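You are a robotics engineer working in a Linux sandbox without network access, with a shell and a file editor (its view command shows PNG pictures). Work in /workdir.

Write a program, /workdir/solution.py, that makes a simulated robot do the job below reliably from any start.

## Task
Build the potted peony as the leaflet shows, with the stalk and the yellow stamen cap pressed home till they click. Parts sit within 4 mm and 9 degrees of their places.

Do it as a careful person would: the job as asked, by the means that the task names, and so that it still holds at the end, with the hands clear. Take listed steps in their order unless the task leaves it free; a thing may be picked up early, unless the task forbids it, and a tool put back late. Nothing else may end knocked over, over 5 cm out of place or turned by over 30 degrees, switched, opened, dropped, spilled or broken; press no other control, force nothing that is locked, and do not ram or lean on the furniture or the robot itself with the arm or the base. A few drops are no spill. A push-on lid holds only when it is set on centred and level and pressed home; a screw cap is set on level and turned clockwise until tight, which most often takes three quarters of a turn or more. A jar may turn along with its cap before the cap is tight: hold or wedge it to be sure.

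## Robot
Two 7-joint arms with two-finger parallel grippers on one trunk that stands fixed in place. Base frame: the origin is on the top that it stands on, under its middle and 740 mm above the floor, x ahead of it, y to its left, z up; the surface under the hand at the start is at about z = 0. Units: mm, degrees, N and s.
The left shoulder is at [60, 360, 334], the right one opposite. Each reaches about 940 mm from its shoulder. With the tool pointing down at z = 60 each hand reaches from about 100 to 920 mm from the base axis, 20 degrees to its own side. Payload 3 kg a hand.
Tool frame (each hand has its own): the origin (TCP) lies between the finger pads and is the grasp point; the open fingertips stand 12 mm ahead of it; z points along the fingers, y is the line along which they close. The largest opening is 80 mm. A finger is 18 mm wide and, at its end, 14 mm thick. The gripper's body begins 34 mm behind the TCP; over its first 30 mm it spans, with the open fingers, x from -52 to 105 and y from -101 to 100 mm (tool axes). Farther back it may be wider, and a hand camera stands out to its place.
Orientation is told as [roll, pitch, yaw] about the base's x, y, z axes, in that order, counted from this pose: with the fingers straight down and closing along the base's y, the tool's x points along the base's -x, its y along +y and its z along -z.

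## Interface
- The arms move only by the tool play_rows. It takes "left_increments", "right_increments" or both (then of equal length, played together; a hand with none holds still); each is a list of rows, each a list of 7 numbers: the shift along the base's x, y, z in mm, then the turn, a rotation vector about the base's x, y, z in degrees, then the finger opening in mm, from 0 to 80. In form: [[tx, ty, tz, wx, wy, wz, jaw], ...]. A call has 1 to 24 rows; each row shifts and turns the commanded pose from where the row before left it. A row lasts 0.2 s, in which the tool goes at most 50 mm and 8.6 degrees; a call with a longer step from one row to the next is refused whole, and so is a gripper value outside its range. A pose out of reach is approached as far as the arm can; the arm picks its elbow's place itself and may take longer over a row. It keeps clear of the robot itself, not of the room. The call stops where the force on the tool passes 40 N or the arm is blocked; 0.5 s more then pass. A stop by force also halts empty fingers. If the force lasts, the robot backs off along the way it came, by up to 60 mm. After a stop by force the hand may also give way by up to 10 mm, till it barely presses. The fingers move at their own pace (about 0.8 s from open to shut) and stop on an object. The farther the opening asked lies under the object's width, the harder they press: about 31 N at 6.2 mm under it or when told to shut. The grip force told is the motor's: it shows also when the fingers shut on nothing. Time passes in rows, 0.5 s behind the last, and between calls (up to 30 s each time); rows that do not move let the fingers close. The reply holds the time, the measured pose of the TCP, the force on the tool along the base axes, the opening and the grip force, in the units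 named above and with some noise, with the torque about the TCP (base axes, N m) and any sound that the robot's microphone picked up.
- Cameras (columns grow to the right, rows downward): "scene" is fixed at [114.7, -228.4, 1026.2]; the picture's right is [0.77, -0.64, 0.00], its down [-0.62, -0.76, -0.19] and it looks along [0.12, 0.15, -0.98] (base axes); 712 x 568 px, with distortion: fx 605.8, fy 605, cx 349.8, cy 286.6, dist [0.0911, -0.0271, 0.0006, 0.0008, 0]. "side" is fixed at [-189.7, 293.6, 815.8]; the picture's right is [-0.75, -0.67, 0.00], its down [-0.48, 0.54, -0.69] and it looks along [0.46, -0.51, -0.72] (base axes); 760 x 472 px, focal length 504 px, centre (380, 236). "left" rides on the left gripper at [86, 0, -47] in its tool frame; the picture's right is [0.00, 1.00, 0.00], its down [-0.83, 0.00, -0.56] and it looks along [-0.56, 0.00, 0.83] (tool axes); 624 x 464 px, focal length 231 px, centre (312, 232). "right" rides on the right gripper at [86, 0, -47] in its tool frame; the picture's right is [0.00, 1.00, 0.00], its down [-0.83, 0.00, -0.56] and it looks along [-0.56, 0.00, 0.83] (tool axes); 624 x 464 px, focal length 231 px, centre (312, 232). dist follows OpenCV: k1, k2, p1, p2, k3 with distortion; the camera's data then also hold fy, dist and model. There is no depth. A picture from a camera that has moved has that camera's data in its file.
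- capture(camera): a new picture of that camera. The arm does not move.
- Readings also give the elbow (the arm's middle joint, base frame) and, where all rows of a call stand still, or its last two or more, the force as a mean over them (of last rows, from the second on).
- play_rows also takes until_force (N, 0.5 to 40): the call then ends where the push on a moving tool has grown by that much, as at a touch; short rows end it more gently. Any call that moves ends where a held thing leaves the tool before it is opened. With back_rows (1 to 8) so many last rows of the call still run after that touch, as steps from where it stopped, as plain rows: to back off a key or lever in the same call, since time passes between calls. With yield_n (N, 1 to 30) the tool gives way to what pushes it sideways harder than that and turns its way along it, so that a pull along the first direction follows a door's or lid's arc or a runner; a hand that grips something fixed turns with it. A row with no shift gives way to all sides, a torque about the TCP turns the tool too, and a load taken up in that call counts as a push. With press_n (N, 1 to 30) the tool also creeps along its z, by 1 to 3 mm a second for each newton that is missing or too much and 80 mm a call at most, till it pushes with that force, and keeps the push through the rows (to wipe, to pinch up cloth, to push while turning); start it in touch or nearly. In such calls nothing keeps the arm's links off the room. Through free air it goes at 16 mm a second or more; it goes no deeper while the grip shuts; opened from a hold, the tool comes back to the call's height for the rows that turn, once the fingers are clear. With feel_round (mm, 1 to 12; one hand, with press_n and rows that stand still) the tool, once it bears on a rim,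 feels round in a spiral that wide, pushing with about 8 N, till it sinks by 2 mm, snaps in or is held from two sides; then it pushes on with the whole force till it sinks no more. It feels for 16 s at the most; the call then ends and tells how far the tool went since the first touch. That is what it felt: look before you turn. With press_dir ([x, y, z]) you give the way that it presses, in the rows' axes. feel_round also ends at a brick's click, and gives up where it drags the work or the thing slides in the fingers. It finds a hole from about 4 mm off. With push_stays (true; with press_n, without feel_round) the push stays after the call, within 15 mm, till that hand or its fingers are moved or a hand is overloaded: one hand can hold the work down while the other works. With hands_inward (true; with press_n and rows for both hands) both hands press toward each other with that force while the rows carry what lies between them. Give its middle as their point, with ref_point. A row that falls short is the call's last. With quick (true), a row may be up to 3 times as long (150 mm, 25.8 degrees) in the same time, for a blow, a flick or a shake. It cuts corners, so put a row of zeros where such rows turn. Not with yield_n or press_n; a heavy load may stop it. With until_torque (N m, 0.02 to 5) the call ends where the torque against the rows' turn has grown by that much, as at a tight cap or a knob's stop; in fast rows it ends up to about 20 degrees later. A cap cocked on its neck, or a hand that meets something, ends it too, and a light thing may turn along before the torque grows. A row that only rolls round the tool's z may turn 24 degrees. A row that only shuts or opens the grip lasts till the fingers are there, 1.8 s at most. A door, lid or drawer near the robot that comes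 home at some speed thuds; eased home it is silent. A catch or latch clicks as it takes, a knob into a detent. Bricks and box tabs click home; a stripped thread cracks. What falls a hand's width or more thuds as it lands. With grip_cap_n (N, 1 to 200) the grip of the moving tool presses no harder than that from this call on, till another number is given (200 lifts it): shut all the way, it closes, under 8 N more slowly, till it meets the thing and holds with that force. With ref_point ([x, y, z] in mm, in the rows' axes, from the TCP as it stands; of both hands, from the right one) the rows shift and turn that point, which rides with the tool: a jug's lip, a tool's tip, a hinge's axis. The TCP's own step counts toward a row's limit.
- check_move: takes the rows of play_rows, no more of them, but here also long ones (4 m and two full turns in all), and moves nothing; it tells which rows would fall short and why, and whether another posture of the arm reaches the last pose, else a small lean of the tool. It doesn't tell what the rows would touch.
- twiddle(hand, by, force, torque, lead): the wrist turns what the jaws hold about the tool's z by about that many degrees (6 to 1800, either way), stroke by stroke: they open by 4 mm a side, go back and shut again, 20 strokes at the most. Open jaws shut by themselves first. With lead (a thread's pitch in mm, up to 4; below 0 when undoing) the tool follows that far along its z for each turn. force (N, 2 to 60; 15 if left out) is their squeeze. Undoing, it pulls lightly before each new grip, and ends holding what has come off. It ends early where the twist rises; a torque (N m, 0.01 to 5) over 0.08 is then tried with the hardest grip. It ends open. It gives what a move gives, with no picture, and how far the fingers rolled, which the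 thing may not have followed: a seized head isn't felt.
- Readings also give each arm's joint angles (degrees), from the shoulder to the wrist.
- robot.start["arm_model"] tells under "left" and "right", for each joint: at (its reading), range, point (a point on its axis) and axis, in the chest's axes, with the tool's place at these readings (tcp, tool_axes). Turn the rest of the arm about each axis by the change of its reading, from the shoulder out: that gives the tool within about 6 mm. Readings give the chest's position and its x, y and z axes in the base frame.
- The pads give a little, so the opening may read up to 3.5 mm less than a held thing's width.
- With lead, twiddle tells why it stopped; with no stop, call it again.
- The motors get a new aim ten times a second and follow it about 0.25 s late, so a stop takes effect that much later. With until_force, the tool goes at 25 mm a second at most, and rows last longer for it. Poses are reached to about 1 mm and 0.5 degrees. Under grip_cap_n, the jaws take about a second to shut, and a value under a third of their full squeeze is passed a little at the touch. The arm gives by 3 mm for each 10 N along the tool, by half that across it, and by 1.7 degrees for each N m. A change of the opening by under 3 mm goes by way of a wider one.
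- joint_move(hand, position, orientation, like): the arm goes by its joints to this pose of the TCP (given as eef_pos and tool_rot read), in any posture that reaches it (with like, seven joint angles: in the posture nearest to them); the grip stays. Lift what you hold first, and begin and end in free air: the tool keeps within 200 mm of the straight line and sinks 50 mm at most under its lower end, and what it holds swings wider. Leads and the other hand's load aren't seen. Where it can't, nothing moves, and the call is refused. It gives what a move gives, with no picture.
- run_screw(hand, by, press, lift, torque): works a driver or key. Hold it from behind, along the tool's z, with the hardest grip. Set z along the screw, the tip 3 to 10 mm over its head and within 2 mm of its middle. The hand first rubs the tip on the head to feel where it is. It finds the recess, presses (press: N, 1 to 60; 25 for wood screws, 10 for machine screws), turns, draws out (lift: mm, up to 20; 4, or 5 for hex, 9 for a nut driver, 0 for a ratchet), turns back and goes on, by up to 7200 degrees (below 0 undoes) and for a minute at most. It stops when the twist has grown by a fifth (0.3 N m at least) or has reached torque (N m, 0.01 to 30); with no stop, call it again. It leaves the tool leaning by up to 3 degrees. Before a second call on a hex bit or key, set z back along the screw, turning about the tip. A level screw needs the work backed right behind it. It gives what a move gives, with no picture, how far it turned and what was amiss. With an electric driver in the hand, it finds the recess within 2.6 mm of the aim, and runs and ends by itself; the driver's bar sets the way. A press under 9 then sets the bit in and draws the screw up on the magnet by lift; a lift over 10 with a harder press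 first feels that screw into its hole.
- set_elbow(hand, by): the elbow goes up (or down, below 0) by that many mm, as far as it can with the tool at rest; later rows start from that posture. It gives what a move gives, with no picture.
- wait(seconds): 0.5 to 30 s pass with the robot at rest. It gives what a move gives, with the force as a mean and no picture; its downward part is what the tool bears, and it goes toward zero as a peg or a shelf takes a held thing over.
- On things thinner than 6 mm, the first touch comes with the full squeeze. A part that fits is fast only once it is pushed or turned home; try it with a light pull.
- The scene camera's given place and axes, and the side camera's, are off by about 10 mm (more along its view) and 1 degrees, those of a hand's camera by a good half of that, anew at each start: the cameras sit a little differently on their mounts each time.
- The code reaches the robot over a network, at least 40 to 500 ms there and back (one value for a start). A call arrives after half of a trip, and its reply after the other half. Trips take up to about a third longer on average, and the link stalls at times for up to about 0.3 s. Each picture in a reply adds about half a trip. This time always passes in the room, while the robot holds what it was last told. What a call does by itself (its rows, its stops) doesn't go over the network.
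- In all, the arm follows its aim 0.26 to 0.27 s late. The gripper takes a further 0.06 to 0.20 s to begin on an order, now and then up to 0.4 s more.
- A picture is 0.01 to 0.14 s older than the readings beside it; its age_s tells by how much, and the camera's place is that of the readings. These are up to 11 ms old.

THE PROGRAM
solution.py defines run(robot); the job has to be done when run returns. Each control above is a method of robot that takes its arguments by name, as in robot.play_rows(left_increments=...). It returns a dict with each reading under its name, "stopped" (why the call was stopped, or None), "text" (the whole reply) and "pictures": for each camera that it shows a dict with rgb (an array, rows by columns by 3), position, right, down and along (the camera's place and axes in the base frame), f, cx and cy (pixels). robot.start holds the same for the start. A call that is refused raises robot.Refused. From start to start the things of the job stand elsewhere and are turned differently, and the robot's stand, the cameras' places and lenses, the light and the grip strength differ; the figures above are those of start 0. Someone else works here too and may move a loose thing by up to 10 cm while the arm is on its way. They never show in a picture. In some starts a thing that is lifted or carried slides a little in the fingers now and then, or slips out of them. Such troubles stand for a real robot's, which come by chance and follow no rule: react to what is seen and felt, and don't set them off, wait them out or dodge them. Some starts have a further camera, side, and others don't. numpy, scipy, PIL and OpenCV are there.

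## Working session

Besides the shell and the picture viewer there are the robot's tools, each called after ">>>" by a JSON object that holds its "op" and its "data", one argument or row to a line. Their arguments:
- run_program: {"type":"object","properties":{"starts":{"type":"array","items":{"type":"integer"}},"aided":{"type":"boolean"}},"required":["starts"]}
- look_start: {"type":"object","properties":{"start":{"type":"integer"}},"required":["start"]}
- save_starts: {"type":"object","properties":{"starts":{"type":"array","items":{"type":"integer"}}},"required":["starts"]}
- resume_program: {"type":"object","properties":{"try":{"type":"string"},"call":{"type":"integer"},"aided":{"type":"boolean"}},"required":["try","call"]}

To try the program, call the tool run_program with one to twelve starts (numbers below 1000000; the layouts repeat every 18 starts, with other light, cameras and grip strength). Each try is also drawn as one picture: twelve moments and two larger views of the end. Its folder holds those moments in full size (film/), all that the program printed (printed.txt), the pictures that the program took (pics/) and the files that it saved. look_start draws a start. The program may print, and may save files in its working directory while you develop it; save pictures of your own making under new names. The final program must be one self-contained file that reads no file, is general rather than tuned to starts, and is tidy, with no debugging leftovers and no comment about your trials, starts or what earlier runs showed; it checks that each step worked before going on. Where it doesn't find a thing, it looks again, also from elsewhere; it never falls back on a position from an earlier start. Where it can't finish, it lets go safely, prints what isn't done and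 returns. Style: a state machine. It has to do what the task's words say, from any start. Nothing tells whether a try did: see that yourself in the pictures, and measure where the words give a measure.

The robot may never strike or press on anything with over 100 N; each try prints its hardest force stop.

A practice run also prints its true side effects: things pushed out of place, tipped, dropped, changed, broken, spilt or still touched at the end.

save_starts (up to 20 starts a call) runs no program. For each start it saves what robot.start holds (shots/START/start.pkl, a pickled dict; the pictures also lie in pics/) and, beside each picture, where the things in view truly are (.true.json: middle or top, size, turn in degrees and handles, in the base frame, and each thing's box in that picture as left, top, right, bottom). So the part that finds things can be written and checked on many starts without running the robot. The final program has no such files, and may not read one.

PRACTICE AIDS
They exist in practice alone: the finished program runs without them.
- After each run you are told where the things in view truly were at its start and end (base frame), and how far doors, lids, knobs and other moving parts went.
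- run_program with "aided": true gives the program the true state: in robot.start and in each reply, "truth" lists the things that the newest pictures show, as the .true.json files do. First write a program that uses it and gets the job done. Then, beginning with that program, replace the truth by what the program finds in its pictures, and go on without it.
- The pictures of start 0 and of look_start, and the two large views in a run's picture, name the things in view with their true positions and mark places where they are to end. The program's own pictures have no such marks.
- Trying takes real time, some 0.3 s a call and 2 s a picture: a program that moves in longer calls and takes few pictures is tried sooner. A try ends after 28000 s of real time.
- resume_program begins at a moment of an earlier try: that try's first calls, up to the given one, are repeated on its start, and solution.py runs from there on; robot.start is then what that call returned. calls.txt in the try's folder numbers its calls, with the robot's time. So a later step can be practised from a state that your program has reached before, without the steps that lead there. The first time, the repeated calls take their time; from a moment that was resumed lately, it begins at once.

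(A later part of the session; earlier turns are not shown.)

```bash
cd /workdir && cat src/50_survey.py
```

```text
# ---------------------------------------------------------------------------------------------------- the overview

def table_grid(step, height):
    xs, ys = np.arange(-100, 760, step), np.arange(-740, 740, step)
    return np.stack(np.broadcast_arrays(xs[:, None], ys[None, :], float(height)), -1)


def ground_grid(mat):
    """A fine grid of the places where a part may have its foot."""
    grid = table_grid(MAP_STEP, 0)
    return grid + level_under(mat, grid)[..., None] * Z


def middle_of(layers):
    """The median over the pictures that show a place; NaN where none does."""
    ordered, count = np.sort(layers, 0), np.isfinite(layers).sum(0)
    return np.take_along_axis(ordered, np.maximum(count - 1, 0)[None] // 2, 0)[0]


def chroma_at(picture, points):
    """The picture's chroma at the points; NaN where it does not show them."""
    return np.where(picture.shows(points)[..., None], sample(picture.chroma(), picture.project(points)), np.nan)


def find_mat(pictures):
    """The pose of the blue-grey mat's middle on the wooden table."""
    step = 2.5
    grid = table_grid(step, MAT_TOP)
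    blueness = np.clip(middle_of(np.array([chroma_at(p, grid) @ [-1, 1] for p in pictures])), -0.55, 0.1)
    blueness = np.nan_to_num(blueness - np.nanmean(blueness)).astype(np.float32)
    offsets = np.stack(np.broadcast_arrays(np.arange(-76, 77)[:, None], np.arange(-128, 129)[None, :], 0), -1) * step
    best = 0, None
    for yaw in np.arange(-6, 6.1, 1.0):
        beyond = (np.abs(apply(turn(Z, -yaw), offsets))[..., :2] - MAT_HALF).max(-1)
        kernel = (-np.clip(beyond / step, -1, 1) * (np.abs(beyond) < 15)).astype(np.float32)
        score = cv2.filter2D(blueness, -1, 2 * kernel / np.abs(kernel).sum(), borderType=cv2.BORDER_CONSTANT)
        if score.max() > best[0]:
            best = score.max(), pose(grid[np.unravel_index(score.argmax(), score.shape)] * [1, 1, 0]) @ turn(Z, yaw)
    dbg("mat", best[0], best[1], azimuth_of(best[1][:3, 0]))  #DBG
    if best[0] < 0.08:
        raise Setback("the mat is not to be seen")
    return best[1]


def overviews(eye, target, roll):
    """Views of the target from about this eye, with about this roll."""
    return [Option(abs(twist) / 3 + rise / 4 + lift / 4, [viewing_pose(eye + rise * Z, target, roll + twist, lift)])
            for twist in (0, -20, 20, -45, 45, -80, 80) for rise in (0, 50) for lift in (0, 20)]


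def first_views(hand):
    return overviews(np.array([400, 230 * SIDE[hand], 440]), np.array([310, 80 * SIDE[hand], 0]), 0)


# Eye and target for the left hand in the mat's frame, and the camera's roll; the right hand's are mirrored.
TABLE_VIEWS = [((-110, 210, 400), (-120, 230, 0), 0), ((-120, 50, 400), (-150, 50, 0), -25),
               ((70, 250, 400), (80, 250, 0), 25), ((60, 60, 400), (60, 60, 0), -20)]
OUTER_VIEWS = [((-60, 440, 400), (-230, 500, 0), 0), ((-160, 490, 380), (-300, 530, 0), 0),
               ((-30, 500, 340), (-170, 540, 0), 0)]
LEAFLET_VIEWS = [((40, 90, 330), (230, 20, 130), 0), ((130, 0, 380), (210, 0, 100), -75),
                 ((60, 200, 340), (220, 40, 120), 80), ((150, 110, 390), (200, 30, 90), 150)]


def survey_views(hand, mat, views):
    mirror = np.array([1, SIDE[hand], 1])
    return [overviews(apply(mat, eye * mirror), apply(mat, target * mirror), roll * SIDE[hand])
            for eye, target, roll in views]


# Chroma less that of the mat, which takes out the cast of the camera and the light.
COLOURS = {"ground": [(0, 0), (0.23, -0.27), (0.1, -0.07), (-0.8, 0)], "green": [(-0.25, -0.57)], "pale": [(0.28, 0)],
           "pink": [(0.6, 0.14), (1.05, 0.22)], "yellow": [(0.27, -1.0)]}
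MAP_STEP = 2.0
LEVEL = 2.5


def mat_chroma(pictures, mat):
    points = apply(mat, np.stack(np.meshgrid(*[np.arange(-h, h, 8) for h in MAT_HALF], [MAT_TOP]), -1).reshape(-1, 3))
    return np.nanmedian([chroma_at(picture, points) for picture in pictures], (0, 1))


def colour_maps(pictures, casts, grid, screens):
    """The table from above: how much of each colour each place of the grid has in most pictures."""
    shares = {colour: [] for colour in COLOURS}
    for picture in pictures:
        chroma = (chroma_at(picture, grid) - casts[picture.hand]).astype(np.float32)
        rays = grid[::3, ::3] - picture.eye
        hidden = free_ranges(picture.eye, unit(rays), screens) < np.linalg.norm(rays, axis=-1)
        hidden |= angle_between(rays, -Z) > 58
        chroma[cv2.resize(hidden.astype(np.uint8), chroma.shape[1::-1]) > 0] = np.nan
        nearness = {colour: sum(((chroma[..., 0] - red) ** 2 + (chroma[..., 1] - blue) ** 2 + 0.002) ** -2
                                for red, blue in samples) for colour, samples in COLOURS.items()}
        for colour in COLOURS:
            shares[colour].append(nearness[colour] / sum(nearness.values()))
    return {colour: np.nan_to_num(middle_of(np.array(layers))) for colour, layers in shares.items()}


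def spot(kind, maps, ground, taken):
    """Where, outside of the solids, the part's footprint stands out best: its pose on the ground, or None."""
    share = maps[kind.colour].copy()
    marked = share > 0.02
    share[marked] *= Solids(taken).clearances(ground[marked][:, None] + 16 * Z, 0.0) > 1
    half = int(max(kind.radius, kind.length / 2) / MAP_STEP) + 12
    span = np.arange(-half, half + 1) * MAP_STEP
    offsets = np.stack(np.broadcast_arrays(span[:, None], span, 0.0), -1)
    best, margin = (0.45 if kind.radius > 40 else 0.28, None), 8 if kind.rolls else 4
    spins = np.arange(0, 360 / kind.shape.folds, 8.0) if kind.shape.folds else [0.0]
    for spin in np.arange(0, 180, 2.5) if kind is STALK else spins:
        beyond = kind.footprint(apply(turn(Z, -spin), offsets))
        inside, around = beyond < -1, (beyond > margin) & (beyond < margin + 8)
        score = cv2.filter2D(share, -1, inside / inside.sum() - around / around.sum(), borderType=cv2.BORDER_CONSTANT)
        if score.max() > best[0]:
            best = score.max(), pose(ground[np.unravel_index(score.argmax(), score.shape)]) @ turn(Z, spin)
    dbg("  spot", kind.colour, kind.radius, best[0], best[1] if best[1] is None else best[1][:2, 3])  #DBG
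    return best[1]


def on_its_side(kind, middle, azimuth):
    return pose(middle) @ turn(Z, float(azimuth)) @ turn(Y, 90.0) @ pose(-kind.length / 2 * Z)


def at_rest(kind, found):
    """The measured pose made true to the mat or the table, where it lies about flat on one of them."""
    axis = found[:3, 2] * [1, 1, 0] if lies(found) else Z
    pivot = kind.length / 2 if lies(found) else kind.shape.core.points[0, 2]
    flat = with_axis(found @ pose(pivot * Z), axis) @ pose(-pivot * Z)
    bottom = flat[2, 3] - kind.radius * lies(found)
    ground = MAT_TOP * (bottom > MAT_TOP / 2)
    level = angle_between(found[:3, 2], axis) < (LEVEL if kind is POT else 4) and abs(bottom - ground) < 3
    return shifted(flat, (ground - bottom) * Z) if level else found


def resting_poses(kind, place, foot):
    """Guesses at how a part that was seen over this foot may rest: upright, leaning, or on its side."""
    if kind is STALK:
        return [place] + [on_its_side(kind, foot + 6 * Z, azimuth_of(-place[:3, 2]))] * int(lies(place))
    upright = turned_about(pose(foot), kind.shape.core.points[0, 2], leanings(12 if kind is POT else 48, 12))
    return list(upright) + [on_its_side(kind, foot + 8 * Z, azimuth) for azimuth in range(0, 360, 15)] * kind.rolls


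def locate(kind, pictures, place, foot):
    """How the part that was seen at about this place, over this foot, lies in two close pictures, or None."""
    sides = [(kind.shape, resting_poses(kind, place, foot))]
    if kind.underside:
        sides.append((kind.underside, pose(foot + (kind.height - 1) * Z, DOWN) @ leanings(24, 12)))
    fits = [(shape, shape.fit(pictures, guesses, (15, 15, 9))) for shape, guesses in sides]
    fits = [(shape.merit(pictures, found), found) for shape, found in fits if found is not None]
    return max(fits, key=lambda fit: fit[0], default=(0, None))[1]


def way_round(pictures, cap):
    """The cap's outline fits end for end too: the picture that looks most onto an end tells if the dark bore is there."""
    picture = max(pictures, key=lambda p: abs(unit(p.eye - CAP.middle(cap)) @ cap[:3, 2]))
    both = [refine(CAP.shape.whole, pictures, place, 3) for place in (cap, end_for_end(cap, 17.2))]
    foot_first, top_first = sorted(both, key=lambda place: (picture.eye - CAP.middle(cap)) @ place[:3, 2])
    circles = [apply(foot_first, circle(radius, 0, 24)) for radius in (2.5, 6.2)]
    bore, face = [sample(np.float32(picture.rgb[..., 1]), picture.project(points[points[:, 2] > foot_first[2, 3] - 1]))
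                  for points in circles]
    dbg("  bore", np.percentile(bore, 70) / np.median(face))  #DBG
    return foot_first if np.percentile(bore, 70) < 0.75 * np.median(face) else top_first


# ---------------------------------------------------------------------------------------------------- close views

SWIVELS = np.array([turn(Z, float(roll)) @ turn(X, -float(lift)) for roll in range(0, 360, 30) for lift in (12, 28)])


def eyes_round(frame, elevations, ranges=(125, 165, 205)):
    """Places for the camera all round the frame's z, each with a cost."""
    middle = elevations[len(elevations) // 2]
    return [((distance - ranges[0]) / 4 + abs(elevation - middle) / 3, apply(frame, distance * heading(azimuth, elevation)))
            for azimuth in range(0, 360, 20) for elevation in elevations for distance in ranges]


def apart_from(pictures, centre, eyes):
    """The eyes from which the centre is seen across the ways that the pictures show it, the squarest cheapest."""
    for picture in pictures:
        angles = [angle_between(eye - centre, picture.eye - centre) for _, eye in eyes]
        eyes = [(cost + max(0, 55 - angle, angle - 120) / 1.5, eye) for (cost, eye), angle in zip(eyes, angles) if angle > 30]
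    return eyes


def seek_plant(pictures, plant, built):
    """Where the plant, built of these parts, may have been moved to: the pose that suits the pictures best."""
    top = PARTS[built[-1]]
    outline = POT.shape.whole + wall(40, 25, 45, 1.0)
    if top.colour != "green":
        outline = top.shape.whole.raised(seat_height(built[-1]), 0.8)
    if top is not POT:
        outline += stalk_tip(TIP_HEIGHT, TIP_HEIGHT - seat_height(list(PARTS)[len(built)]))
    steps = np.arange(-112, 113, 3.5)
    poses = np.array([shifted(plant, (x, y, 0)) for x in steps for y in steps if np.hypot(x, y) < 114])
    total, count = agreement(outline, pictures, poses, wide=True)
    best = np.argmax(total - 0.2 * count)
    dbg("  plant sought", total[best] / max(count[best], 1), count[best], poses[best])  #DBG
    moved = total[best] > 0.24 * count[best] + 10 and np.linalg.norm(poses[best] - plant) > 6
    return poses[best] if moved else plant


def line_is_free(eye, point, solids, from_point=12):
    reach = np.linalg.norm(eye - point)
    return solids.clearances(point + np.arange(from_point, reach, 4)[:, None] * unit(eye - point), 0.0) > 1.5


def views_from(eyes, marks):
    """Ways to look from the eyes with the marks above the fingers, and well below the picture's upper edge."""
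    options = []
    for cost, eye in eyes:
        cameras = with_axis(pose(eye, DOWN), np.mean(marks, 0) - eye) @ SWIVELS
        framed = ((marks - eye) @ cameras[:, :3, :3] @ (Y + Z) > 22).all(1)
        options += [Option(cost, [tool]) for tool in cameras[framed] @ inverse(LENS)]
    return options
```

```bash
cd /workdir && cat src/40_motion.py
```

```text
# ---------------------------------------------------------------------------------------------------- the room

MAT_HALF = np.array([145, 280])
MAT_TOP = 8
HOLDER = np.array([115, -250, 0])
PEGS = [(5, 85, 0), (85, 70, 0)]
SHIRTS = np.array([(-28, 318, 0), (205, 520, 41)])


def robot_stand():
    base = pose()
    return [cylinder(base, 54, 0, 47), Solid(pose(35 * Z), (30, 30, 35), 12), cylinder(base, 36, 0, 90),
            box(base, (-90, -30, 80), (73, 30, 113)), box(base, (-90, -37, 80), (0, 37, 137)), cylinder(base, 24, 0, 1200)]


def walls(mat):
    """The walls and the shelf, and the room behind the robot, which it does not see."""
    return [box(mat, (375, -FAR, 0), (FAR, FAR, FAR)), box(mat, (-FAR, -FAR, 0), (FAR, -635, FAR)),
            box(mat, (170, -FAR, 680), (FAR, FAR, FAR)), box(pose(), (-FAR, -FAR, 0), (-300, FAR, FAR))]


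def leaflet_frame(mat):
    return mat @ pose((158, 0, 0)) @ turn(Y, 29.5)


def furniture(mat):
    """What stands round the mat: walls and shelf, the leaflet on its stand, the basket and the folded shirts."""
    return walls(mat) + [box(leaflet_frame(mat), (0, -214, 0), (16, 214, 313)),
                         box(mat, (160, -214, 0), (375, 214, 9)), box(mat, (250, -175, 0), (375, 175, 160)),
                         box(mat, (300, -175, 0), (375, 175, 270)), Solid(mat @ pose((131, -480, 33)), (120, 120, 33), 15),
                         box(mat, *SHIRTS)]


def table_and_mat(mat):
    return [box(pose(), (-FAR, -FAR, -FAR), (FAR, FAR, 0)), box(mat, (*(-MAT_HALF - 2), 0), (*(MAT_HALF + 2), MAT_TOP)),
            cylinder(mat @ pose(HOLDER), 19, 0, 38)] + [cylinder(mat @ pose(peg), 6, 0, 24) for peg in PEGS]


def beyond_mat(mat, points):
    return (np.abs(apply(inverse(mat), points)[..., :2]) - MAT_HALF).max(-1)


def on_the_ground(mat, points):
    return points * [1, 1, 0] + np.multiply.outer(beyond_mat(mat, points) < 0, MAT_TOP * Z)


def level_under(mat, points):
    """About how high a part that lies at these points has its foot: on the mat or the table, or on the shirts."""
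    on_shirts = (np.abs(apply(inverse(mat), points) - SHIRTS.mean(0)) < np.ptp(SHIRTS, axis=0) / 2)[..., :2].all(-1)
    return np.where(on_shirts, SHIRTS[1, 2], MAT_TOP / 2)


def unseen_parts(mat):
    """What to keep out of before the parts have been found."""
    return [box(mat, (-400, -500, 0), (300, 500, 100)), cylinder(mat @ pose(HOLDER), 40, 0, 235)]


def unknown_room():
    """What to keep out of before the mat has been seen."""
    base = pose()
    return [box(base, (-FAR, -FAR, -FAR), (FAR, FAR, 0)), box(base, (250, -FAR, 0), (FAR, FAR, 270)),
            box(base, (690, -FAR, 0), (FAR, FAR, FAR)), box(base, (-FAR, -FAR, 0), (FAR, -540, FAR)),
            box(base, (485, -FAR, 680), (FAR, FAR, FAR))]


# ---------------------------------------------------------------------------------------------------- moving

ARM_ROOM = 10
TRAVEL_ROOM = 22
TIGHT_ROOM = 9
VIEW_ROOM = 20
SNUG = 0.5
SELF_ROOM = 18
BASE_ROOM = 33
HANGING_LEAN = 35
TOUCH = 3.0
BUMP = 6.0
GIVE = np.array([0.15, 0.15, 0.4])
GENTLE_GRIP = 8.0
FULL_GRIP = 200.0
WIDE_OPEN = 80.0
OPEN_POSTURE = np.array([0, -30, 0, 120, 0, 80, 0.0])
BENDS = np.concatenate([reach * heading(np.arange(0, 360, 30), rise) for reach in (40, 75) for rise in (10, 40, 65)])


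@dataclass
class Option:
    """A way to do something: the tool travels to the path's first pose, slides along it, and may go onward from there."""
    cost: float
    path: list
    opening: float = WIDE_OPEN
    onward: list = ()
    detail: object = None
    posture: np.ndarray = None


def along(path):
    """Poses on the straight lines through the path, after its first."""
    return [between(a, b, share) for a, b in zip(path, path[1:]) for share in (1 / 3, 2 / 3, 1)]


class Planner:
    """Collision checks and plans for one arm, while all else stays where it is."""

    def __init__(self, arms, hand):
        self.arms, self.hand, self.arm, self.now = arms, hand, arms.kinematics[hand], arms.posture(hand)
        self.solids = Solids(arms.solids())
        self.robot = np.r_[np.r_[arms.spheres(OTHER[hand]), arms.claimed[OTHER[hand]]] + [0, 0, 0, 6], arms.bases]

    def hand_gaps(self, tools, spheres, solids):
        """The least room that spheres on the tool have to the solids, the bases and the other arm, for each tool pose."""
        centres = riding(np.asarray(tools), spheres)
        return np.minimum(solids.clearances(centres, spheres[:, 3]),
                          sphere_clearances(self.robot, centres, spheres[:, 3]))

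    def gaps(self, postures, on_tool, solids):
        """The least room that the arm has to the solids, the other arm and itself, and to lean, for each posture."""
        centres, radii, links = self.arm.body(postures, on_tool)
        moving = links >= 2
        room = [solids.clearances(centres[:, moving], radii[moving] + ARM_ROOM * (links[moving] < 7)),
                sphere_clearances(self.robot, centres[:, moving], radii[moving])]
        for near, far, least in ((links <= 2, links >= 6, self.arms.self_room[self.hand]), (links <= 2, links == 5, 10),
                                 (links == 5, links == 8, -12)):
            room.append(3 * (least_gaps(centres, radii, near, far) - least))
        if self.arms.must_hang[self.hand]:
            room.append(3 * (HANGING_LEAN - angle_between(self.arm.frames(postures)[:, -1, :3, 2], -Z)))
        return np.min(room, 0)

    def glide(self, posture, path, opening, solids):
        """The postures in which the bare hand slides along the path, or None where it cannot."""
        passed = self.arm.follow(posture, along(path))
        return passed if passed is not None and self.gaps(passed, hand_balls(opening), solids).min() >= SNUG else None

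    def bends(self, near, opening, load, solids):
        """Poses with some room, from which the bare hand can slide to this one, and get back with its load."""
        tools = np.tile(near, (5, len(BENDS), 1, 1))
        tools[..., :3, 3] += np.multiply.outer([0.1, 0.25, 0.5, 0.75, 1], BENDS)
        passed = np.concatenate(tools)
        carried = riding(passed, load), load[:, 3]
        gaps = np.min([self.hand_gaps(passed, hand_balls(opening), self.solids), solids.clearances(*carried) + 4,
                       sphere_clearances(self.arms.bases, *carried) + BASE_ROOM + 4], 0).reshape(5, -1)
        return tools[-1, (gaps.min(0) > SNUG) & (gaps[-1] > 10)]

    def posture_costs(self, postures):
        travel = np.abs(postures - self.now) @ JOINT_LEVERS / 160
        return travel + 1.5 * np.maximum(0, 18 - self.arm.slack(postures)) + np.abs(postures[:, 2]) / 10

    def with_posture(self, option, solids):
        """The option with the best posture to start it in, or None."""
        loaded, bare = self.arms.on_tool(self.hand, option.opening), hand_balls(option.opening)
        goal, steps = option.path[-1], along([*option.path, *option.onward])
        room = self.hand_gaps(steps, bare, solids).min() if steps else PLENTY
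        if room < SNUG or self.hand_gaps(option.path[:1], loaded, self.solids)[0] < (5 if steps else VIEW_ROOM):
            return None
        postures = self.arm.solutions(goal)
        if not len(postures):
            return None
        postures = postures[np.argsort(self.posture_costs(postures))[:60]]
        gaps = self.gaps(postures, bare, solids) if steps else self.gaps(postures, loaded, self.solids)
        costs = option.cost + self.posture_costs(postures) + 0.5 * np.maximum(0, 32 - gaps) + 3 * max(0, 6 - room)
        for k in [k for k in np.argsort(costs) if gaps[k] > (SNUG if steps else 12)][:15:3]:
            if not steps:
                return replace(option, cost=costs[k], posture=postures[k])
            back = self.glide(postures[k], option.path[::-1], option.opening, solids)
            if back is None or self.gaps(back[-1], loaded, self.solids)[0] < 4:
                continue
            on = self.glide(postures[k], [goal, *option.onward], option.opening, solids) if option.onward else back
            if on is not None:
                cramped = max(0, 12 - self.arm.slack(np.r_[back, on]).min())
                return replace(option, cost=costs[k] + 1.5 * cramped, posture=back[-1])
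        return None

    def feasible(self, options, solids):
        """The options that the arm can carry out, each with its posture, the likely ones first."""
        starts, goals = [np.reshape([o.path[k] for o in options], (-1, 4, 4)) for k in (0, -1)]
        likeness = (starts[:, :3, :3] * self.arms.tool(self.hand)[:3, :3]).sum((1, 2))
        order = np.argsort([o.cost for o in options] + np.degrees(np.arccos(np.clip(likeness / 2 - 0.5, -1, 1))) / 18)
        bulk = np.r_[PALM_BALLS, CAMERA_BALLS, WRIST_BALLS]
        for first in range(0, len(order), 40):
            batch = order[first:first + 40]
            free = (self.hand_gaps(starts[batch], bulk, self.solids) > 5) & (self.hand_gaps(goals[batch], bulk, solids) > 0)
            yield from filter(None, (self.with_posture(options[k], solids) for k in batch[free]))

    def way_into_the_open(self, posture, on_tool):
        """Postures, each a small step on from the one before, that have more and more room."""
        way, room = [posture], self.gaps(posture, on_tool, self.solids)[0]
        for _ in range(10):
            steps = self.arms.random.normal(size=(60, 7)) * (8 + max(room, 0) / 2) / JOINT_LEVERS
            tried = np.clip(way[-1] + steps, self.arm.low + 4, self.arm.high - 4)
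            gaps = self.gaps(tried, on_tool, self.solids)
            if gaps.max() > room:
                way, room = way + [tried[gaps.argmax()]], gaps.max()
            if room > PLENTY - 3:
                break
        return way

    def route(self, goal):
        """Postures that lead to the goal with straight joint moves: two trees grow from the ends till they meet."""
        on_tool, ends, random = self.arms.on_tool(self.hand), [self.now, goal], self.arms.random
        trail = self.arms.trail[self.hand][::-1]
        narrows = np.array(ends + trail)
        least = np.maximum(self.gaps(narrows, on_tool, self.solids) - 2, [-FAR] * 2 + [4] * len(trail))

        def farthest(start, target):
            """How far the straight way from the start to the target is free, as a share of it."""
            shares = np.linspace(0, 1, int(np.abs(target - start) @ JOINT_LEVERS / 24) + 2)
            for first in range(1, len(shares), 24):
                passed = start + shares[first:first + 24, None] * (target - start)
                need = (least + 0.03 * np.abs(passed[:, None] - narrows) @ JOINT_LEVERS).min(1)
                tight = self.gaps(passed, on_tool, self.solids) < np.minimum(need, room)
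                if tight.any():
                    return shares[first + tight.argmax() - 1]
            return 1

        def grow(tree, target, way=None):
            """Adds a branch toward the target to the tree, a list of ways from its root; tells whether it got there."""
            way = way or min(tree, key=lambda w: np.square((w[-1] - target) * JOINT_LEVERS).sum())
            share = farthest(way[-1], target)
            if share > 0:
                tree.append(way + [way[-1] + (share if share == 1 else 0.8 * share) * (target - way[-1])])
            return share == 1

        room = TRAVEL_ROOM
        if farthest(*ends) == 1:
            return [goal]
        trees = [[[end]] for end in ends]
        for tree, end in zip(trees, ends):
            for posture in self.way_into_the_open(end, on_tool)[1:]:
                grow(tree, posture)
        for count in range(220):
            tree, other = trees[count % 2], trees[1 - count % 2]
            if count == 30:
                tree.append([self.now])
                all(grow(tree, posture, tree[-1]) for posture in trail)
            elif count == 70:
                room = TIGHT_ROOM
            if grow(other, tree[-1][-1]):
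                way, route = trees[0][-1] + trees[1][-1][::-1], [self.now]
                while len(way) > 1:
                    way = way[next(k for k in range(len(way) - 1, 0, -1) if k == 1 or farthest(way[0], way[k]) == 1):]
                    route.append(way[0])
                return route[1:]
            about = other[random.integers(len(other))][-1] * 0.7 + 0.3 * random.choice([*ends, OPEN_POSTURE])
            spread = random.uniform(8, 35) * np.array([1, 1, 1, 1, 1.5, 1.2, 1.5])
            tried = np.clip(about + random.normal(size=(12, 7)) * spread, self.arm.low + 6, self.arm.high - 6)
            grow(other, tried[self.gaps(tried, on_tool, self.solids).argmax()])
        return None


class Arms:
    """Both arms: their readings, what stands round them, and their motion."""

    def __init__(self, robot):
        self.robot = robot
        self.reply = robot.start
        self.kinematics = {hand: Kinematics(hand, robot.start) for hand in HANDS}
        self.bases = np.concatenate([moved_balls(arm.foot, arm.link_balls[0]) + [0, 0, 0, BASE_ROOM]
                                     for arm in self.kinematics.values()])
        self.jaws = dict.fromkeys(HANDS, WIDE_OPEN)
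        self.mount_error = dict.fromkeys(HANDS, pose())
        self.load = dict.fromkeys(HANDS, np.zeros((0, 4)))
        self.must_hang = dict.fromkeys(HANDS, False)
        self.claimed = dict.fromkeys(HANDS, np.zeros((0, 4)))
        self.trail = {hand: [] for hand in HANDS}
        self.self_room = dict.fromkeys(HANDS, SELF_ROOM)
        self.out_of_reach = {hand: [] for hand in HANDS}
        self.whim = 0.0
        self.room = unknown_room()
        self.things = {}
        self.way_out = {hand: [] for hand in HANDS}
        self.clicked = self.popped = False
        self.random = np.random.default_rng(0)

    # readings

    def posture(self, hand):
        return np.array(self.reply[hand + "_joint angles"], float)

    def tool(self, hand):
        return tool_pose(self.reply[hand + "_eef_pos"], self.reply[hand + "_tool_rot"])

    def opening(self, hand):
        return self.reply[hand + "_opening"]

    def note(self, reply):
        self.reply, heard = reply, str(reply.get("heard") or "")
        self.clicked |= "snap" in heard or "click" in heard
        self.popped |= "pop" in heard
        return reply["stopped"]

    def spheres(self, hand, loaded=True):
        on_tool = self.on_tool(hand) if loaded else hand_balls(self.opening(hand))
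        centres, radii, _ = self.kinematics[hand].body(self.posture(hand), on_tool)
        return np.c_[centres[0], radii]

    def claim(self, hand, path):
        """Keeps the other arm out of the room that this one will need along the path; None gives the room back."""
        passed = self.kinematics[hand].follow(self.posture(hand), along(path)) if path else None
        self.claimed[hand] = np.zeros((0, 4))
        if passed is not None:
            centres, radii, _ = self.kinematics[hand].body(passed[1::2], self.on_tool(hand))
            self.claimed[hand] = np.concatenate([np.c_[c, radii] for c in centres])

    def on_tool(self, hand, opening=None):
        """Spheres for the hand on its way: with its load, and with no gap between the fingers."""
        opening = self.opening(hand) if opening is None else opening
        gap = [balls((0, -opening / 3, z), (0, opening / 3, z), 3, 12) for z in (0, -20)]
        return np.concatenate([hand_balls(opening), self.load[hand]] + gap)

    def capture(self, hand):
        tool = self.tool(hand)
        fingers = moved_balls(tool, finger_balls(self.opening(hand)))
        blockers = np.r_[fingers, self.spheres(OTHER[hand], loaded=False)]
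        picture = Picture(hand, self.robot.capture(camera=hand)["pictures"][hand], self.mount_error[hand], tool, blockers)
        dbg_picture(picture)  #DBG
        return picture

    # planning

    def solids(self, ignore=()):
        return self.room + robot_stand() + [s for name, shape in self.things.items() if name not in ignore for s in shape]

    def standing_round(self, ignore):
        """All solids but the first two, which are the table and the mat."""
        return Solids(self.solids(ignore)[2:])

    def start_afresh(self):
        """Drops what the setbacks of one step have taught."""
        self.self_room = dict.fromkeys(HANDS, SELF_ROOM)
        self.out_of_reach = {hand: [] for hand in HANDS}
        self.whim = 0.0

    def can_slide(self, hand, path, opening):
        return Planner(self, hand).glide(self.posture(hand), path, opening, Solids(self.solids())) is not None

    def ranked(self, hand, options, ignore=(), enough=10):
        """Some options that the arm can carry out, each with its posture, the best first.

        The things to ignore count at the first pose only, and so does the load.
        """
        options = [replace(o, cost=o.cost + self.whim * self.random.random()) for o in options
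                   if not any(alike(p, missed) for missed in self.out_of_reach[hand] for p in o.path)]
        found = Planner(self, hand).feasible(options, Solids(self.solids(ignore)))
        return sorted(itertools.islice(found, enough), key=lambda o: o.cost)

    # motion

    def joint_move(self, hand, goal):
        """A straight joint move, in halves where the tool would swing wide or the robot finds it too long."""
        start = self.posture(hand)
        way = self.kinematics[hand].frames(np.linspace(start, goal, 12))[:, -1, :3, 3]
        swing = np.linalg.norm(way - np.linspace(way[0], way[-1], 12), axis=1).max()
        if swing < 110 and min(way[0, 2], way[-1, 2]) - way[:, 2].min() < 25:
            if self.go_to_posture(hand, goal):
                return
            if np.abs(goal - start) @ JOINT_LEVERS < 250:
                self.beware_of(hand, goal)
                raise Refusal("the robot refuses the move")
        self.joint_move(hand, (start + goal) / 2)
        self.joint_move(hand, goal)

    def beware_of(self, hand, posture):
        """Where the robot balks at a tightly folded posture, asks for more room between hand and shoulder than it has."""
        centres, radii, links = self.kinematics[hand].body(posture, hand_balls(self.opening(hand)))
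        room = least_gaps(centres, radii, links <= 2, links >= 6)[0]
        dbg("  beware", hand, room)  #DBG
        if room < PLENTY:
            self.self_room[hand] = max(self.self_room[hand], room + 6)

    def go_to_posture(self, hand, goal):
        """Tells whether the robot made the move."""
        arm = self.kinematics[hand]
        tool = arm.tool(goal)
        _state["from"] = self.posture(hand)  #DBG
        try:
            stopped = self.note(self.robot.joint_move(
                hand=hand, position=tool[:3, 3].tolist(), orientation=tool_angles(tool).tolist(), like=goal.tolist()))
        except self.robot.Refused:
            dbg_joints(hand, goal, self.posture(hand), True)  #DBG
            return False
        dbg_joints(hand, goal, self.posture(hand))  #DBG
        if stopped:
            raise Setback(f"the {hand} arm was stopped on its way: {stopped}")
        if np.linalg.norm(arm.elbow(self.posture(hand)) - arm.elbow(goal)) > 40:
            raise Refusal("the arm took another posture")
        return True

    def travel(self, hand, options):
        """Takes an arm to the start of the first of the ranked options that it can get to."""
        cut_off = []
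        for option in options:
            if len(cut_off) >= 4 or any(np.abs(option.posture - p) @ JOINT_LEVERS < 400 for p in cut_off):
                continue
            route = Planner(self, hand).route(option.posture)
            if route is None:
                dbg("no route")  #DBG
                cut_off.append(option.posture)
                continue
            try:
                for posture in route:
                    self.trail[hand].append(self.posture(hand))
                    self.joint_move(hand, posture)
            except Refusal:
                cut_off.append(option.posture)
                continue
            return option
        if options: dbg("  options", len(options), hand)  #DBG
        raise Refusal("no free way for the arm")

    def rows(self, hand, steps, **limits):
        """Plays steps of shift and turn, with the jaws as last told; tells why they were stopped."""
        rows = [[*map(float, step), self.jaws[hand]] for step in steps]
        for first in range(0, len(rows), 24):
            if self.note(self.robot.play_rows(**{hand + "_increments": rows[first:first + 24]}, **limits)):
                break
        dbg_slid(self, hand)  #DBG
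        return self.reply["stopped"]

    def slide(self, hand, goal, pace=15.0, **limits):
        """Moves the tool in a straight line, by so many mm a row."""
        shift, twist = difference(self.tool(hand), goal)
        count = int(max(np.linalg.norm(shift) / pace, np.linalg.norm(twist) / 5)) + 1
        dbg_slide(self, hand, goal)  #DBG
        stopped = self.rows(hand, [np.r_[shift, twist] / count] * count, **limits)
        if "out of reach" in self.reply["text"]:
            self.beware_of(hand, self.posture(hand))
            self.out_of_reach[hand].append(goal)
        return stopped

    def settle(self, hand, goal):
        """Slides to the goal and takes out what is left of the distance."""
        for _ in range(3):
            stopped = self.slide(hand, goal, 5, until_force=BUMP)
            if stopped:
                raise Setback(f"the {hand} hand was stopped: {stopped}")
            shift, twist = difference(self.tool(hand), goal)
            if np.linalg.norm(shift) < 0.45 and np.linalg.norm(twist) < 0.4:
                return
        if np.linalg.norm(shift) > 2:
            raise Setback(f"the {hand} hand fell short")

    def draw_back(self, hand):
        while self.way_out[hand]:
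            if self.slide(hand, self.way_out[hand].pop(0), 10):
                raise Setback(f"the {hand} hand was stopped as it drew back")

    def rest(self, hand, count=1):
        return self.rows(hand, [np.zeros(6)] * count)

    def set_jaws(self, hand, opening):
        if opening != self.jaws[hand] or opening > self.opening(hand) + 2:
            self.jaws[hand] = float(opening)
            self.rest(hand)

    def shut(self, hand, grip):
        """Shuts the fingers; for a shallow grip gently, and with their tips pressed down as far as they go."""
        limits = dict(grip_cap_n=GENTLE_GRIP, press_n=TOUCH) if grip.shallow else dict(grip_cap_n=FULL_GRIP)
        rows = [[0.0] * 6 + [jaws] for jaws in [self.jaws[hand]] * 5 * grip.shallow + [0.0, 0.0]]
        self.jaws[hand] = 0.0
        self.note(self.robot.play_rows(**{hand + "_increments": rows}, **limits))
        self.rest(hand)
        force = np.array(self.reply[hand + "_force"])
        if np.linalg.norm(force) > BUMP:
            # A part that has swung between the fingers bears on the ground: the hand gives way.
            dbg("  gives way", force)  #DBG
            self.slide(hand, shifted(self.tool(hand), np.clip(force * GIVE, -8, 8)), 2)

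    def go_home(self, hand):
        homes = [Option(k, [tool_pose((x, SIDE[hand] * y, z), (0, 0, 0))])
                 for k, (x, y, z) in enumerate([(360, 370, 400), (400, 330, 420), (420, 380, 380)])]
        if all(np.linalg.norm(self.tool(hand)[:3, 3] - home.path[0][:3, 3]) > 5 for home in homes):
            self.travel(hand, self.ranked(hand, homes))
        self.trail[hand].clear()
        if not len(self.load[hand]):
            self.set_jaws(hand, WIDE_OPEN)

    def park(self, hand):
        """Takes the arm out of the way; where the other one bars its way, that one goes first."""
        try:
            self.go_home(hand)
        except Refusal:
            self.go_home(OTHER[hand])
            self.go_home(hand)

    def look(self, hand, views):
        """Takes a picture from the first of the ranked views that the arm can get to."""
        self.travel(hand, views)
        self.rest(hand)
        return self.capture(hand)
```

```bash
cd /workdir && sed -n 1,400p src/60_builder.py
```

```text
# ---------------------------------------------------------------------------------------------------- the job

HOVER = 62
APPROACH = 50
NEAR = 27
LIFT = 58
DEPTHS = (35, 25, 18, 13, 9.5, 7, 5)
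PUSH_GAP = 4
PRESS = 14.0
HARD_PRESS = 25.0
TRIES = 10


def mouth_height(kind):
    """How high over the pot's bottom the part's foot meets what it goes into or onto."""
    return SOCKET_MOUTH if kind is STALK else TIP_HEIGHT


def threading(cost, name, frame, grip, depth):
    """The way from over the plant to where the part is threaded so deep, and on to where the hand is drawn back."""
    mouth = mouth_height(PARTS[name])
    over, threaded = [frame @ pose((mouth + height) * Z) @ grip.held for height in (HOVER, -depth)]
    return Option(cost, [over, threaded], grip.opening, [threaded @ pose(-APPROACH * Z)])


def threading_depths(name):
    room = mouth_height(PARTS[name]) - seat_height(name)
    deepest = SLEEVE.length / 2 + 1 if PARTS[name] is SLEEVE else room
    return [room] if name == "stalk" else [depth for depth in DEPTHS if depth <= deepest]


def meetings(hand, grip):
    """Ways for the hand to hold a part out in the air, with its top turned to the other hand as far as the grip allows."""
    options, rises = [], (-70,) if grip.must_hang else (0, 25)
    for x, z, swerve, rise, spin in itertools.product((400, 450, 500), (400, 450), (-20, 0, 20), rises, range(0, 360, 30)):
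        place = with_axis(pose((x, 0, z)), heading(-SIDE[hand] * (90 + swerve), rise)) @ turn(Z, float(spin))
        cost = abs(x - 450) / 10 + abs(z - 400 - 50 * grip.must_hang) / 10 + abs(swerve) / 5
        options.append(Option(cost, [place @ grip.held @ pose(-APPROACH * Z), place @ grip.held], grip.opening))
    return options


def on_its_tips(tool):
    """The tool pose shifted so that the shut fingers stand on the origin."""
    fingers = moved_balls(tool, finger_balls(0.0))
    return shifted(tool, -apply(tool, FINGERTIP * Z) * [1, 1, 0] - (fingers[:, 2] - fingers[:, 3]).min() * Z)


SLANTS = np.array([on_its_tips(turn(Z, azimuth) @ turn(Y, float(lean)) @ pose(rotation=DOWN) @ turn(Z, roll))
                   for lean in (15, 25, 33, 45, 58) for azimuth in np.arange(0, 360, 22.5)
                   for roll in np.arange(0, 360, 45.0)])


def share_in_sight(eye, points, blockers):
    rays = points - eye
    return np.mean(free_ranges(eye, unit(rays), blockers) > np.linalg.norm(rays, axis=1))


class Builder:
    """The state machine: each state is a method that returns the next one, or raises a Setback."""

    def __init__(self, robot):
        self.arms = Arms(robot)
        self.todo = list(PARTS)
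        self.early = []
        self.mat = None
        self.casts = {}
        self.places = {}
        self.hand = HANDS[0]
        self.grip = None
        self.putting_back = None
        self.released = False
        self.presses = 0
        self.setbacks = 0

    def run(self):
        state = self.get_bearings
        while state:
            try:
                dbg_state(self, state)  #DBG
                state = state()
            except Setback as setback:
                print(f"{self.name if self.todo else 'At the end'}: {setback}")
                state = self.recover

    # what is known

    @property
    def name(self):
        """The part in work: one that is dealt with early, else the leaflet's next."""
        return (self.early + self.todo)[0]

    @property
    def kind(self):
        return PARTS[self.name]

    @property
    def plant(self):
        return self.places["pot"]

    @property
    def built(self):
        return [name for name in PARTS if name not in self.todo]

    def remember(self, name, place, slop=0.0):
        self.places[name], self.arms.things[name] = place, PARTS[name].solids(place, slop)

    def forget(self, name):
        self.places.pop(name, None)
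        self.arms.things.pop(name, None)

    def move_plant(self, found, height):
        """Shifts the plant so that its axis, at this height, lies where that of the found pose does."""
        shift = apply(found, height * Z) - apply(self.plant, height * Z)
        for name in self.built:
            self.remember(name, shifted(self.places[name], shift))

    def take_stock(self, pictures, names):
        """Finds these loose parts anew in the pictures, the large ones first; the part in work is a twin's last."""
        for name in names:
            self.forget(name)
        maps, ground = {}, ground_grid(self.mat)
        for name in sorted(names, key=lambda n: (n != "pot", -PARTS[n].radius - PARTS[n].length / 8, n == self.name)):
            kind = PARTS[name]
            height = 64 if kind is POT else 6 if kind is STALK else 24 if kind.colour in ("pale", "pink") else 14
            if height not in maps:
                screens = [moved_balls(self.places[n], PARTS[n].spheres()) + [0, 0, 0, 3]
                           for n in {"pot", *self.built} if n in self.places]
                maps[height] = colour_maps(pictures, self.casts, ground + height * Z,
                                           np.concatenate([np.zeros((0, 4))] + screens))
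            taken = furniture(self.mat) + robot_stand() + [cylinder(self.mat @ pose(HOLDER), 28, 0, 100)]
            taken += [s for n, p in self.places.items() for s in PARTS[n].solids(p, 8)]
            place = spot(kind, maps[height], ground, taken + [box(self.mat, SHIRTS[0], SHIRTS[1] + FAR * Z)])
            if place is None and name == self.name and self.setbacks % 3:
                # The shirts come last, since their printed flowers have the colours of parts.
                place = spot(kind, maps[height], ground, taken)
            if kind is STALK and place is None:
                self.remember(name, self.mat @ pose(HOLDER + MAT_TOP * Z), 12)
            elif kind is STALK:
                self.remember(name, on_its_side(kind, place[:3, 3] + 6 * Z, azimuth_of(place[:3, 0])), 7)
            elif place is not None:
                self.remember(name, place, 7)

    def holds_part(self):
        return self.grip is not None and self.grip.fits(self.arms.opening(self.hand))

    def check_hold(self):
        if not self.holds_part():
            raise Setback(f"it is not in the fingers, which read {self.arms.opening(self.hand)} mm")

    def hold(self, grip):
        self.grip, self.arms.must_hang[self.hand] = grip, grip.must_hang
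        self.arms.load[self.hand] = moved_balls(inverse(grip.held), self.kind.spheres())

    def let_go(self):
        self.arms.set_jaws(self.hand, self.grip.opening)
        self.arms.load[self.hand], self.arms.must_hang[self.hand], self.grip = np.zeros((0, 4)), False, None

    def hands_from(self, first):
        """Both hands, one after the other, each with the other one parked; after some setbacks, the other way round."""
        for hand in (first, OTHER[first])[::1 if self.setbacks % 6 < 3 else -1]:
            self.arms.park(OTHER[hand])
            yield hand

    # looking

    def look_round(self, hands, views):
        pictures = []
        for hand in hands:
            self.arms.park(OTHER[hand])
            for options in survey_views(hand, self.mat, views):
                ranked = self.arms.ranked(hand, options)
                if ranked:
                    pictures.append(self.arms.look(hand, ranked))
        return pictures

    def look_again(self, hand, pictures, eyes, marks):
        """The pictures and one more of the marks, from an eye that lies well apart from theirs."""
        views = views_from(apart_from(pictures, marks[0], eyes), marks)
        return pictures + [self.arms.look(hand, self.arms.ranked(hand, views))]

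    def look_twice(self, hand, eyes, marks):
        return self.look_again(hand, self.look_again(hand, [], eyes, marks), eyes, marks)

    def free_eyes(self, frame, elevations, ignore):
        solids = Solids(self.arms.solids(ignore))
        return [(cost, eye) for cost, eye in eyes_round(frame, elevations) if line_is_free(eye, frame[:3, 3], solids)]

    def look_closely(self, hand, frame, elevations, ignore):
        return self.look_twice(hand, self.free_eyes(frame, elevations, ignore), [frame[:3, 3]])

    def look_along(self, place):
        """A picture that looks onto one end of a lying part as squarely as there is room for."""
        centre = self.kind.middle(place)
        eyes = [(cost + 150 * max(0, 0.8 - abs(unit(eye - centre) @ place[:3, 2])), eye)
                for cost, eye in self.free_eyes(pose(centre), (28, 36, 44, 55), [self.name])]
        return self.look_again(self.hand, [], eyes, [centre])

    def in_hand(self, pictures):
        """The pose of the held part, which may have slid or swung, by the last picture and any other; or None."""
        shape, tool, from_tool = self.held_shape(), self.arms.tool(self.hand), inverse(self.grip.held)
        pivot, gripped = shape.core.points[0, 2], tool @ from_tool
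        swing = min(12, 900 / (np.linalg.norm(apply(from_tool, pivot * Z)) + 1))
        for steps, other in itertools.product((np.arange(-3, 4), np.r_[-7:-3, 4:8]), pictures[:-1]):
            swung, pair = tool @ turn(Y, swing * steps) @ from_tool, [other, pictures[-1]]
            found = shape.fit(pair, np.concatenate([turned_about(p, pivot, leanings(12, 12)) for p in swung]), (12, 12, 12))
            if found is None:
                continue
            if self.kind in (SLEEVE, CAP) and angle_between(found[:3, 2], gripped[:3, 2]) < 8:
                # So short a part shows its axis less well than the fingers set it.
                middle = pose(self.kind.length / 2 * Z)
                return refine(shape.whole, pair, with_axis(found @ middle, gripped[:3, 2]) @ inverse(middle), 0.3)
            return found
        return None

    # ways to take and to put

    def taking(self, place, grip, tool, far):
        """The way to the tool pose for the grip, from the far pose; an upright stalk is drawn up out of its hole."""
        onward = [shifted(tool, LIFT * place[:3, 2])] if self.kind is STALK and not lies(place) else []
        return Option(grip.cost + angle_between(tool[:3, 2], -Z) / 4, [far, tool @ pose(-NEAR * Z), tool],
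                      grip.opening, onward, grip)

    def takings(self, hand, place, grips=None, enough=10):
        """Ways for the hand to take the part from this place, with these grips or with any."""
        solids, body, options = Solids(self.arms.solids([self.name])), moved_balls(place, self.kind.spheres()), []
        for grip in grips_at(self.kind, place) if grips is None else grips:
            tool = place @ grip.taken
            option = self.taking(place, grip, tool, tool @ pose(-APPROACH * Z))
            if option.onward or solids.clearances(body[:, :3] - APPROACH * tool[:3, 2], body[:, 3]) > 0:
                options.append(option)
        return self.arms.ranked(hand, options, [self.name], enough)

    def cramped_takings(self, hand, place):
        """Ways to take the part where there is little room: with the grips varied a bit, and a bend in the way in."""
        planner, solids, random = Planner(self.arms, hand), Solids(self.arms.solids([self.name])), self.arms.random
        grips, middle, tried = grips_at(self.kind, place), pose(self.kind.middle(place)), []
        twists = (0, -20, 20, -40, 40) if lies(place) and self.kind is not STALK else (0,)
        count = 4000 // len(grips) // len(twists) + 8
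        for grip, twist in itertools.product(grips, twists):
            opening = (2 * grip.opening + grip.width + abs(twist)) / 3
            grip = replace(grip, cost=grip.cost + abs(twist), opening=opening)
            spins, tweaks = turn(Z, twist + random.uniform(-8, 8, count)), turn(Y, random.uniform(-4, 4, count))
            tweaks[:, 2, 3] = random.uniform(-3.5, 0, count)
            tools, hand_at = middle @ spins @ inverse(middle) @ place @ grip.taken @ tweaks, hand_balls(grip.opening)
            rooms = np.minimum(*[planner.hand_gaps(tools @ pose(-back * Z), np.r_[hand_at, WRIST_BALLS], solids)
                                 for back in (0, NEAR)])
            merits = np.minimum(rooms, 6) + tweaks[:, 2, 3] / 2
            tried += [(merits[k], replace(grip, held=grip.held @ tweaks[k]), tools[k])
                      for k in np.argsort(-merits)[:3] if rooms[k] > SNUG]
        options = []
        for _, grip, tool in sorted(tried, key=lambda t: t[1].cost - 5 * t[0])[:80]:
            load = moved_balls(inverse(grip.held), self.kind.spheres())
            fars = random.permutation(planner.bends(tool @ pose(-NEAR * Z), grip.opening, load, solids))
            options += [self.taking(place, grip, tool, far) for far in fars[:5]]
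        return self.arms.ranked(hand, options, [self.name])

    def good_takings(self, hand, place, grips=None):
        """The best few ways to take the part in which it can also be threaded."""
        if self.early or overturned(place):
            return []
        good = (option for option in self.takings(hand, place, grips, 16) if self.threadings(hand, option.detail, 1))
        return list(itertools.islice(good, 3))

    def righting_takings(self, hand, place):
        """Ways to take a part that lies, or stands on its head, in which it can be put down more upright."""
        grips = [grip for grip in grips_at(self.kind, place) if tilt_of(place) > 60
                 and any(tilt_of(attitude) < tilt_of(place) - 45 for _, attitude in attitudes(self.kind, grip))]
        return self.takings(hand, place, grips, 4)

    def stays_in_reach(self, places):
        """Whether the part could be taken from each of these places when the plant has grown up to it."""
        if np.linalg.norm(self.kind.middle(places[0]) - self.plant[:3, 3]) > 200 + self.kind.radius:
            return True
        for hand in HANDS:
            self.arms.park(hand)
        things = self.arms.things
        self.arms.things = things | {name: [cylinder(self.plant, PARTS[name].radius + 4, seat_height(name),
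                                                     seat_height(name) + max(PARTS[name].length, 30))]
                                     for name in self.todo[:self.todo.index(self.name)]}
        in_reach = all(any(len(self.takings(hand, place, enough=2)) == 2 for hand in HANDS) for place in places)
        self.arms.things = things
        return in_reach

    def spins(self):
        """How the part may be turned on the plant: the small spray's leaves go between those of the large one."""
        if self.kind is not SMALL_SPRAY:
            return np.arange(0, 360, 15.0)
        return azimuth_of((inverse(self.plant) @ self.places["large leaf spray"])[:3, 0]) + np.array([60, 180, 300])

    def held_shape(self):
        return STALK_FOOT if self.kind is STALK else self.kind.shape

    def threadings(self, hand, grip, enough=10):
        """Ways to thread the part that leave it in sight from the other hand's side."""
        azimuths = np.arange(0, 360, 15)
        core, holder = self.held_shape().core.points, moved_balls(grip.held, hand_balls(grip.width))
        eyes = core.mean(0) + 125 * heading(azimuths, self.kind.sight[1])
        roomy = (cdist(eyes, holder[:, :3]) - holder[:, 3]).min(1) > 45
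        sight = np.array([share_in_sight(eye, core, holder) for eye in eyes]) * roomy
        options = []
        for spin in self.spins():
            frame = self.plant @ turn(Z, spin)
            facing = np.maximum(0, heading(azimuths + azimuth_of(frame[:3, 0])) @ (-SIDE[hand] * Y)) ** 2
            for k, depth in enumerate(threading_depths(self.name)):
                options.append(threading(8 * k - 40 * facing @ sight / facing.sum(), self.name, frame, grip, depth))
        return self.arms.ranked(hand, options, enough=enough)

    def free_spots(self):
        """Places on the mat or the table that have room for the part, each with a cost, the best first."""
        radius = self.kind.radius
        grid = np.stack(np.meshgrid(np.arange(-245, 130, 25), np.arange(-400, 401, 25), [0]), -1).reshape(-1, 3)
        spots = on_the_ground(self.mat, apply(self.mat, grid))
        room = self.elbow_room(spots)
        shade = np.maximum(0, 180 + radius - np.linalg.norm(spots - self.plant[:3, 3], axis=1))
        costs = np.linalg.norm(spots - [360, 140 * SIDE[self.hand], 0], axis=1) / 12 + (shade - room) / 2
        from_shoulders = cdist(spots[:, :2], [arm.shoulder[:2] for arm in self.arms.kinematics.values()]).min(1)
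        off_the_edge = np.abs(beyond_mat(self.mat, spots)) > radius + 20
        fit = (room > 15) & off_the_edge & (from_shoulders > 250) & (spots[:, 0] > 170)
        return [(costs[k] + 50, spots[k]) for k in np.argsort(costs) if fit[k]]

    def puttings(self):
        """Ways to put the held part down: upright if that can be done, or else where it was."""
        options = [self.putting_back]
        for (cost, spot), spin, (extra, attitude) in itertools.product(
                self.free_spots()[:30], np.arange(0, 360, 30.0), attitudes(self.kind, self.grip)):
            place = pose(spot) @ turn(Z, spin) @ attitude
            tool = place @ self.grip.held
            options.append(Option(cost + extra, [shifted(tool, LIFT * Z), shifted(tool, 10 * Z), tool], self.grip.opening,
                                  [tool @ pose(-APPROACH * Z)], place))
        return self.arms.ranked(self.hand, list(filter(None, options)), enough=24)

    def moves_with(self, name):
        return self.built if name in self.built else [name]

    def elbow_room(self, spots):
        """How far these spots on the ground lie from the arms' bases and from all that stands round the part in work."""
        points, reach = spots[:, None] + 20 * Z, self.kind.radius + 60.0
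        return 60 + np.minimum(self.arms.standing_round([self.name]).clearances(points, reach),
                               sphere_clearances(self.arms.bases, points, reach))

    def free_tracks(self, name):
        """Shifts of this thing over free and level ground, each with a cost, that give the part in work more room."""
        kind, part = PARTS[name], self.kind.middle(self.places[self.name])
        foot, lengths = on_the_ground(self.mat, kind.middle(self.places[name])), np.arange(0, 46 if kind is POT else 91, 5)
        others = self.arms.standing_round(self.moves_with(name))
        for direction in heading(np.arange(0, 360, 15)):
            track = foot + np.outer(lengths, direction)
            room = others.clearances(track[:, None] + 20 * Z, kind.radius + 5.0)
            from_edge = np.abs(beyond_mat(self.mat, track))
            free = np.cumprod((room >= min(room[0] - 0.5, 12)) & (from_edge >= min(from_edge[0], kind.radius, 30) - 0.5))
            apart = self.elbow_room(track) if name == self.name else np.linalg.norm(track - part, axis=1)
            gains = np.minimum(free * (apart - apart[0]), 50)
            if gains.max() > 12:
                yield lengths[gains.argmax()] / 4 - gains.max(), track[gains.argmax()] - foot

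    def pushings(self, name):
        """Ways to push this thing along one of its free tracks with the shut fingertips."""
        kind, fingers, hand, options = PARTS[name], finger_balls(0.0), hand_balls(0.0), []
        middle = on_the_ground(self.mat, kind.middle(self.places[name])) + min(kind.height / 2 - 4, 22) * Z
        thing, everything = Solids(self.arms.things[name]), Solids(self.arms.solids())
        for cost, way in self.free_tracks(name):
            tools = SLANTS[SLANTS[:, :3, 2] @ unit(way) > 0]
            tools[:, :3, 3] += middle - (kind.radius + 40) * unit(way)
            gaps = thing.clearances(riding(tools, fingers), fingers[:, 3])
            tools[:, :3, 3] += np.outer(gaps - PUSH_GAP, unit(way))
            for start in tools[everything.clearances(riding(tools, hand), hand[:, 3]) > PUSH_GAP - 1]:
                path = [start @ pose(-APPROACH * Z), start, shifted(start, way + PUSH_GAP * unit(way))]
                options.append(Option(cost + angle_between(start[:3, 2], unit(way) - 1.5 * Z) / 3, path, 0.0, detail=way))
        return options

    def push(self, name, options):
        """Pushes this thing in the best of these ways that either hand has room for; tells whether there was one."""
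        arms, moving = self.arms, self.moves_with(name)
        for self.hand in self.hands_from(self.hand):
            planner = Planner(arms, self.hand)
            ranked = [option for option in arms.ranked(self.hand, options, moving, 24)
                      if planner.glide(option.posture, option.path[:2], option.opening, planner.solids) is not None]
            if ranked:
                arms.set_jaws(self.hand, max(option.opening for option in ranked))
                option = arms.travel(self.hand, ranked)
                arms.set_jaws(self.hand, option.opening)
                far, near, end = option.path
                arms.way_out[self.hand] = [far]
                arms.settle(self.hand, near)
                arms.way_out[self.hand] = [near, far]
                arms.slide(self.hand, end, 4, until_force=PRESS)
                dbg("  pushed", name, option.detail, difference(end, arms.tool(self.hand))[0], arms.reply[self.hand + "_force"])  #DBG
                way = option.detail + difference(end, arms.tool(self.hand))[0] * [1, 1, 0]
                for other in moving:
                    self.remember(other, shifted(self.places[other], way), 0 if other in self.built else 10)
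                arms.draw_back(self.hand)
                self.setbacks += 1
                return True
        return False

    def put_down(self, options):
        arms, hand = self.arms, self.hand
        option = arms.travel(hand, options)
        far, near, down = option.path
        arms.way_out[hand] = [far]
```

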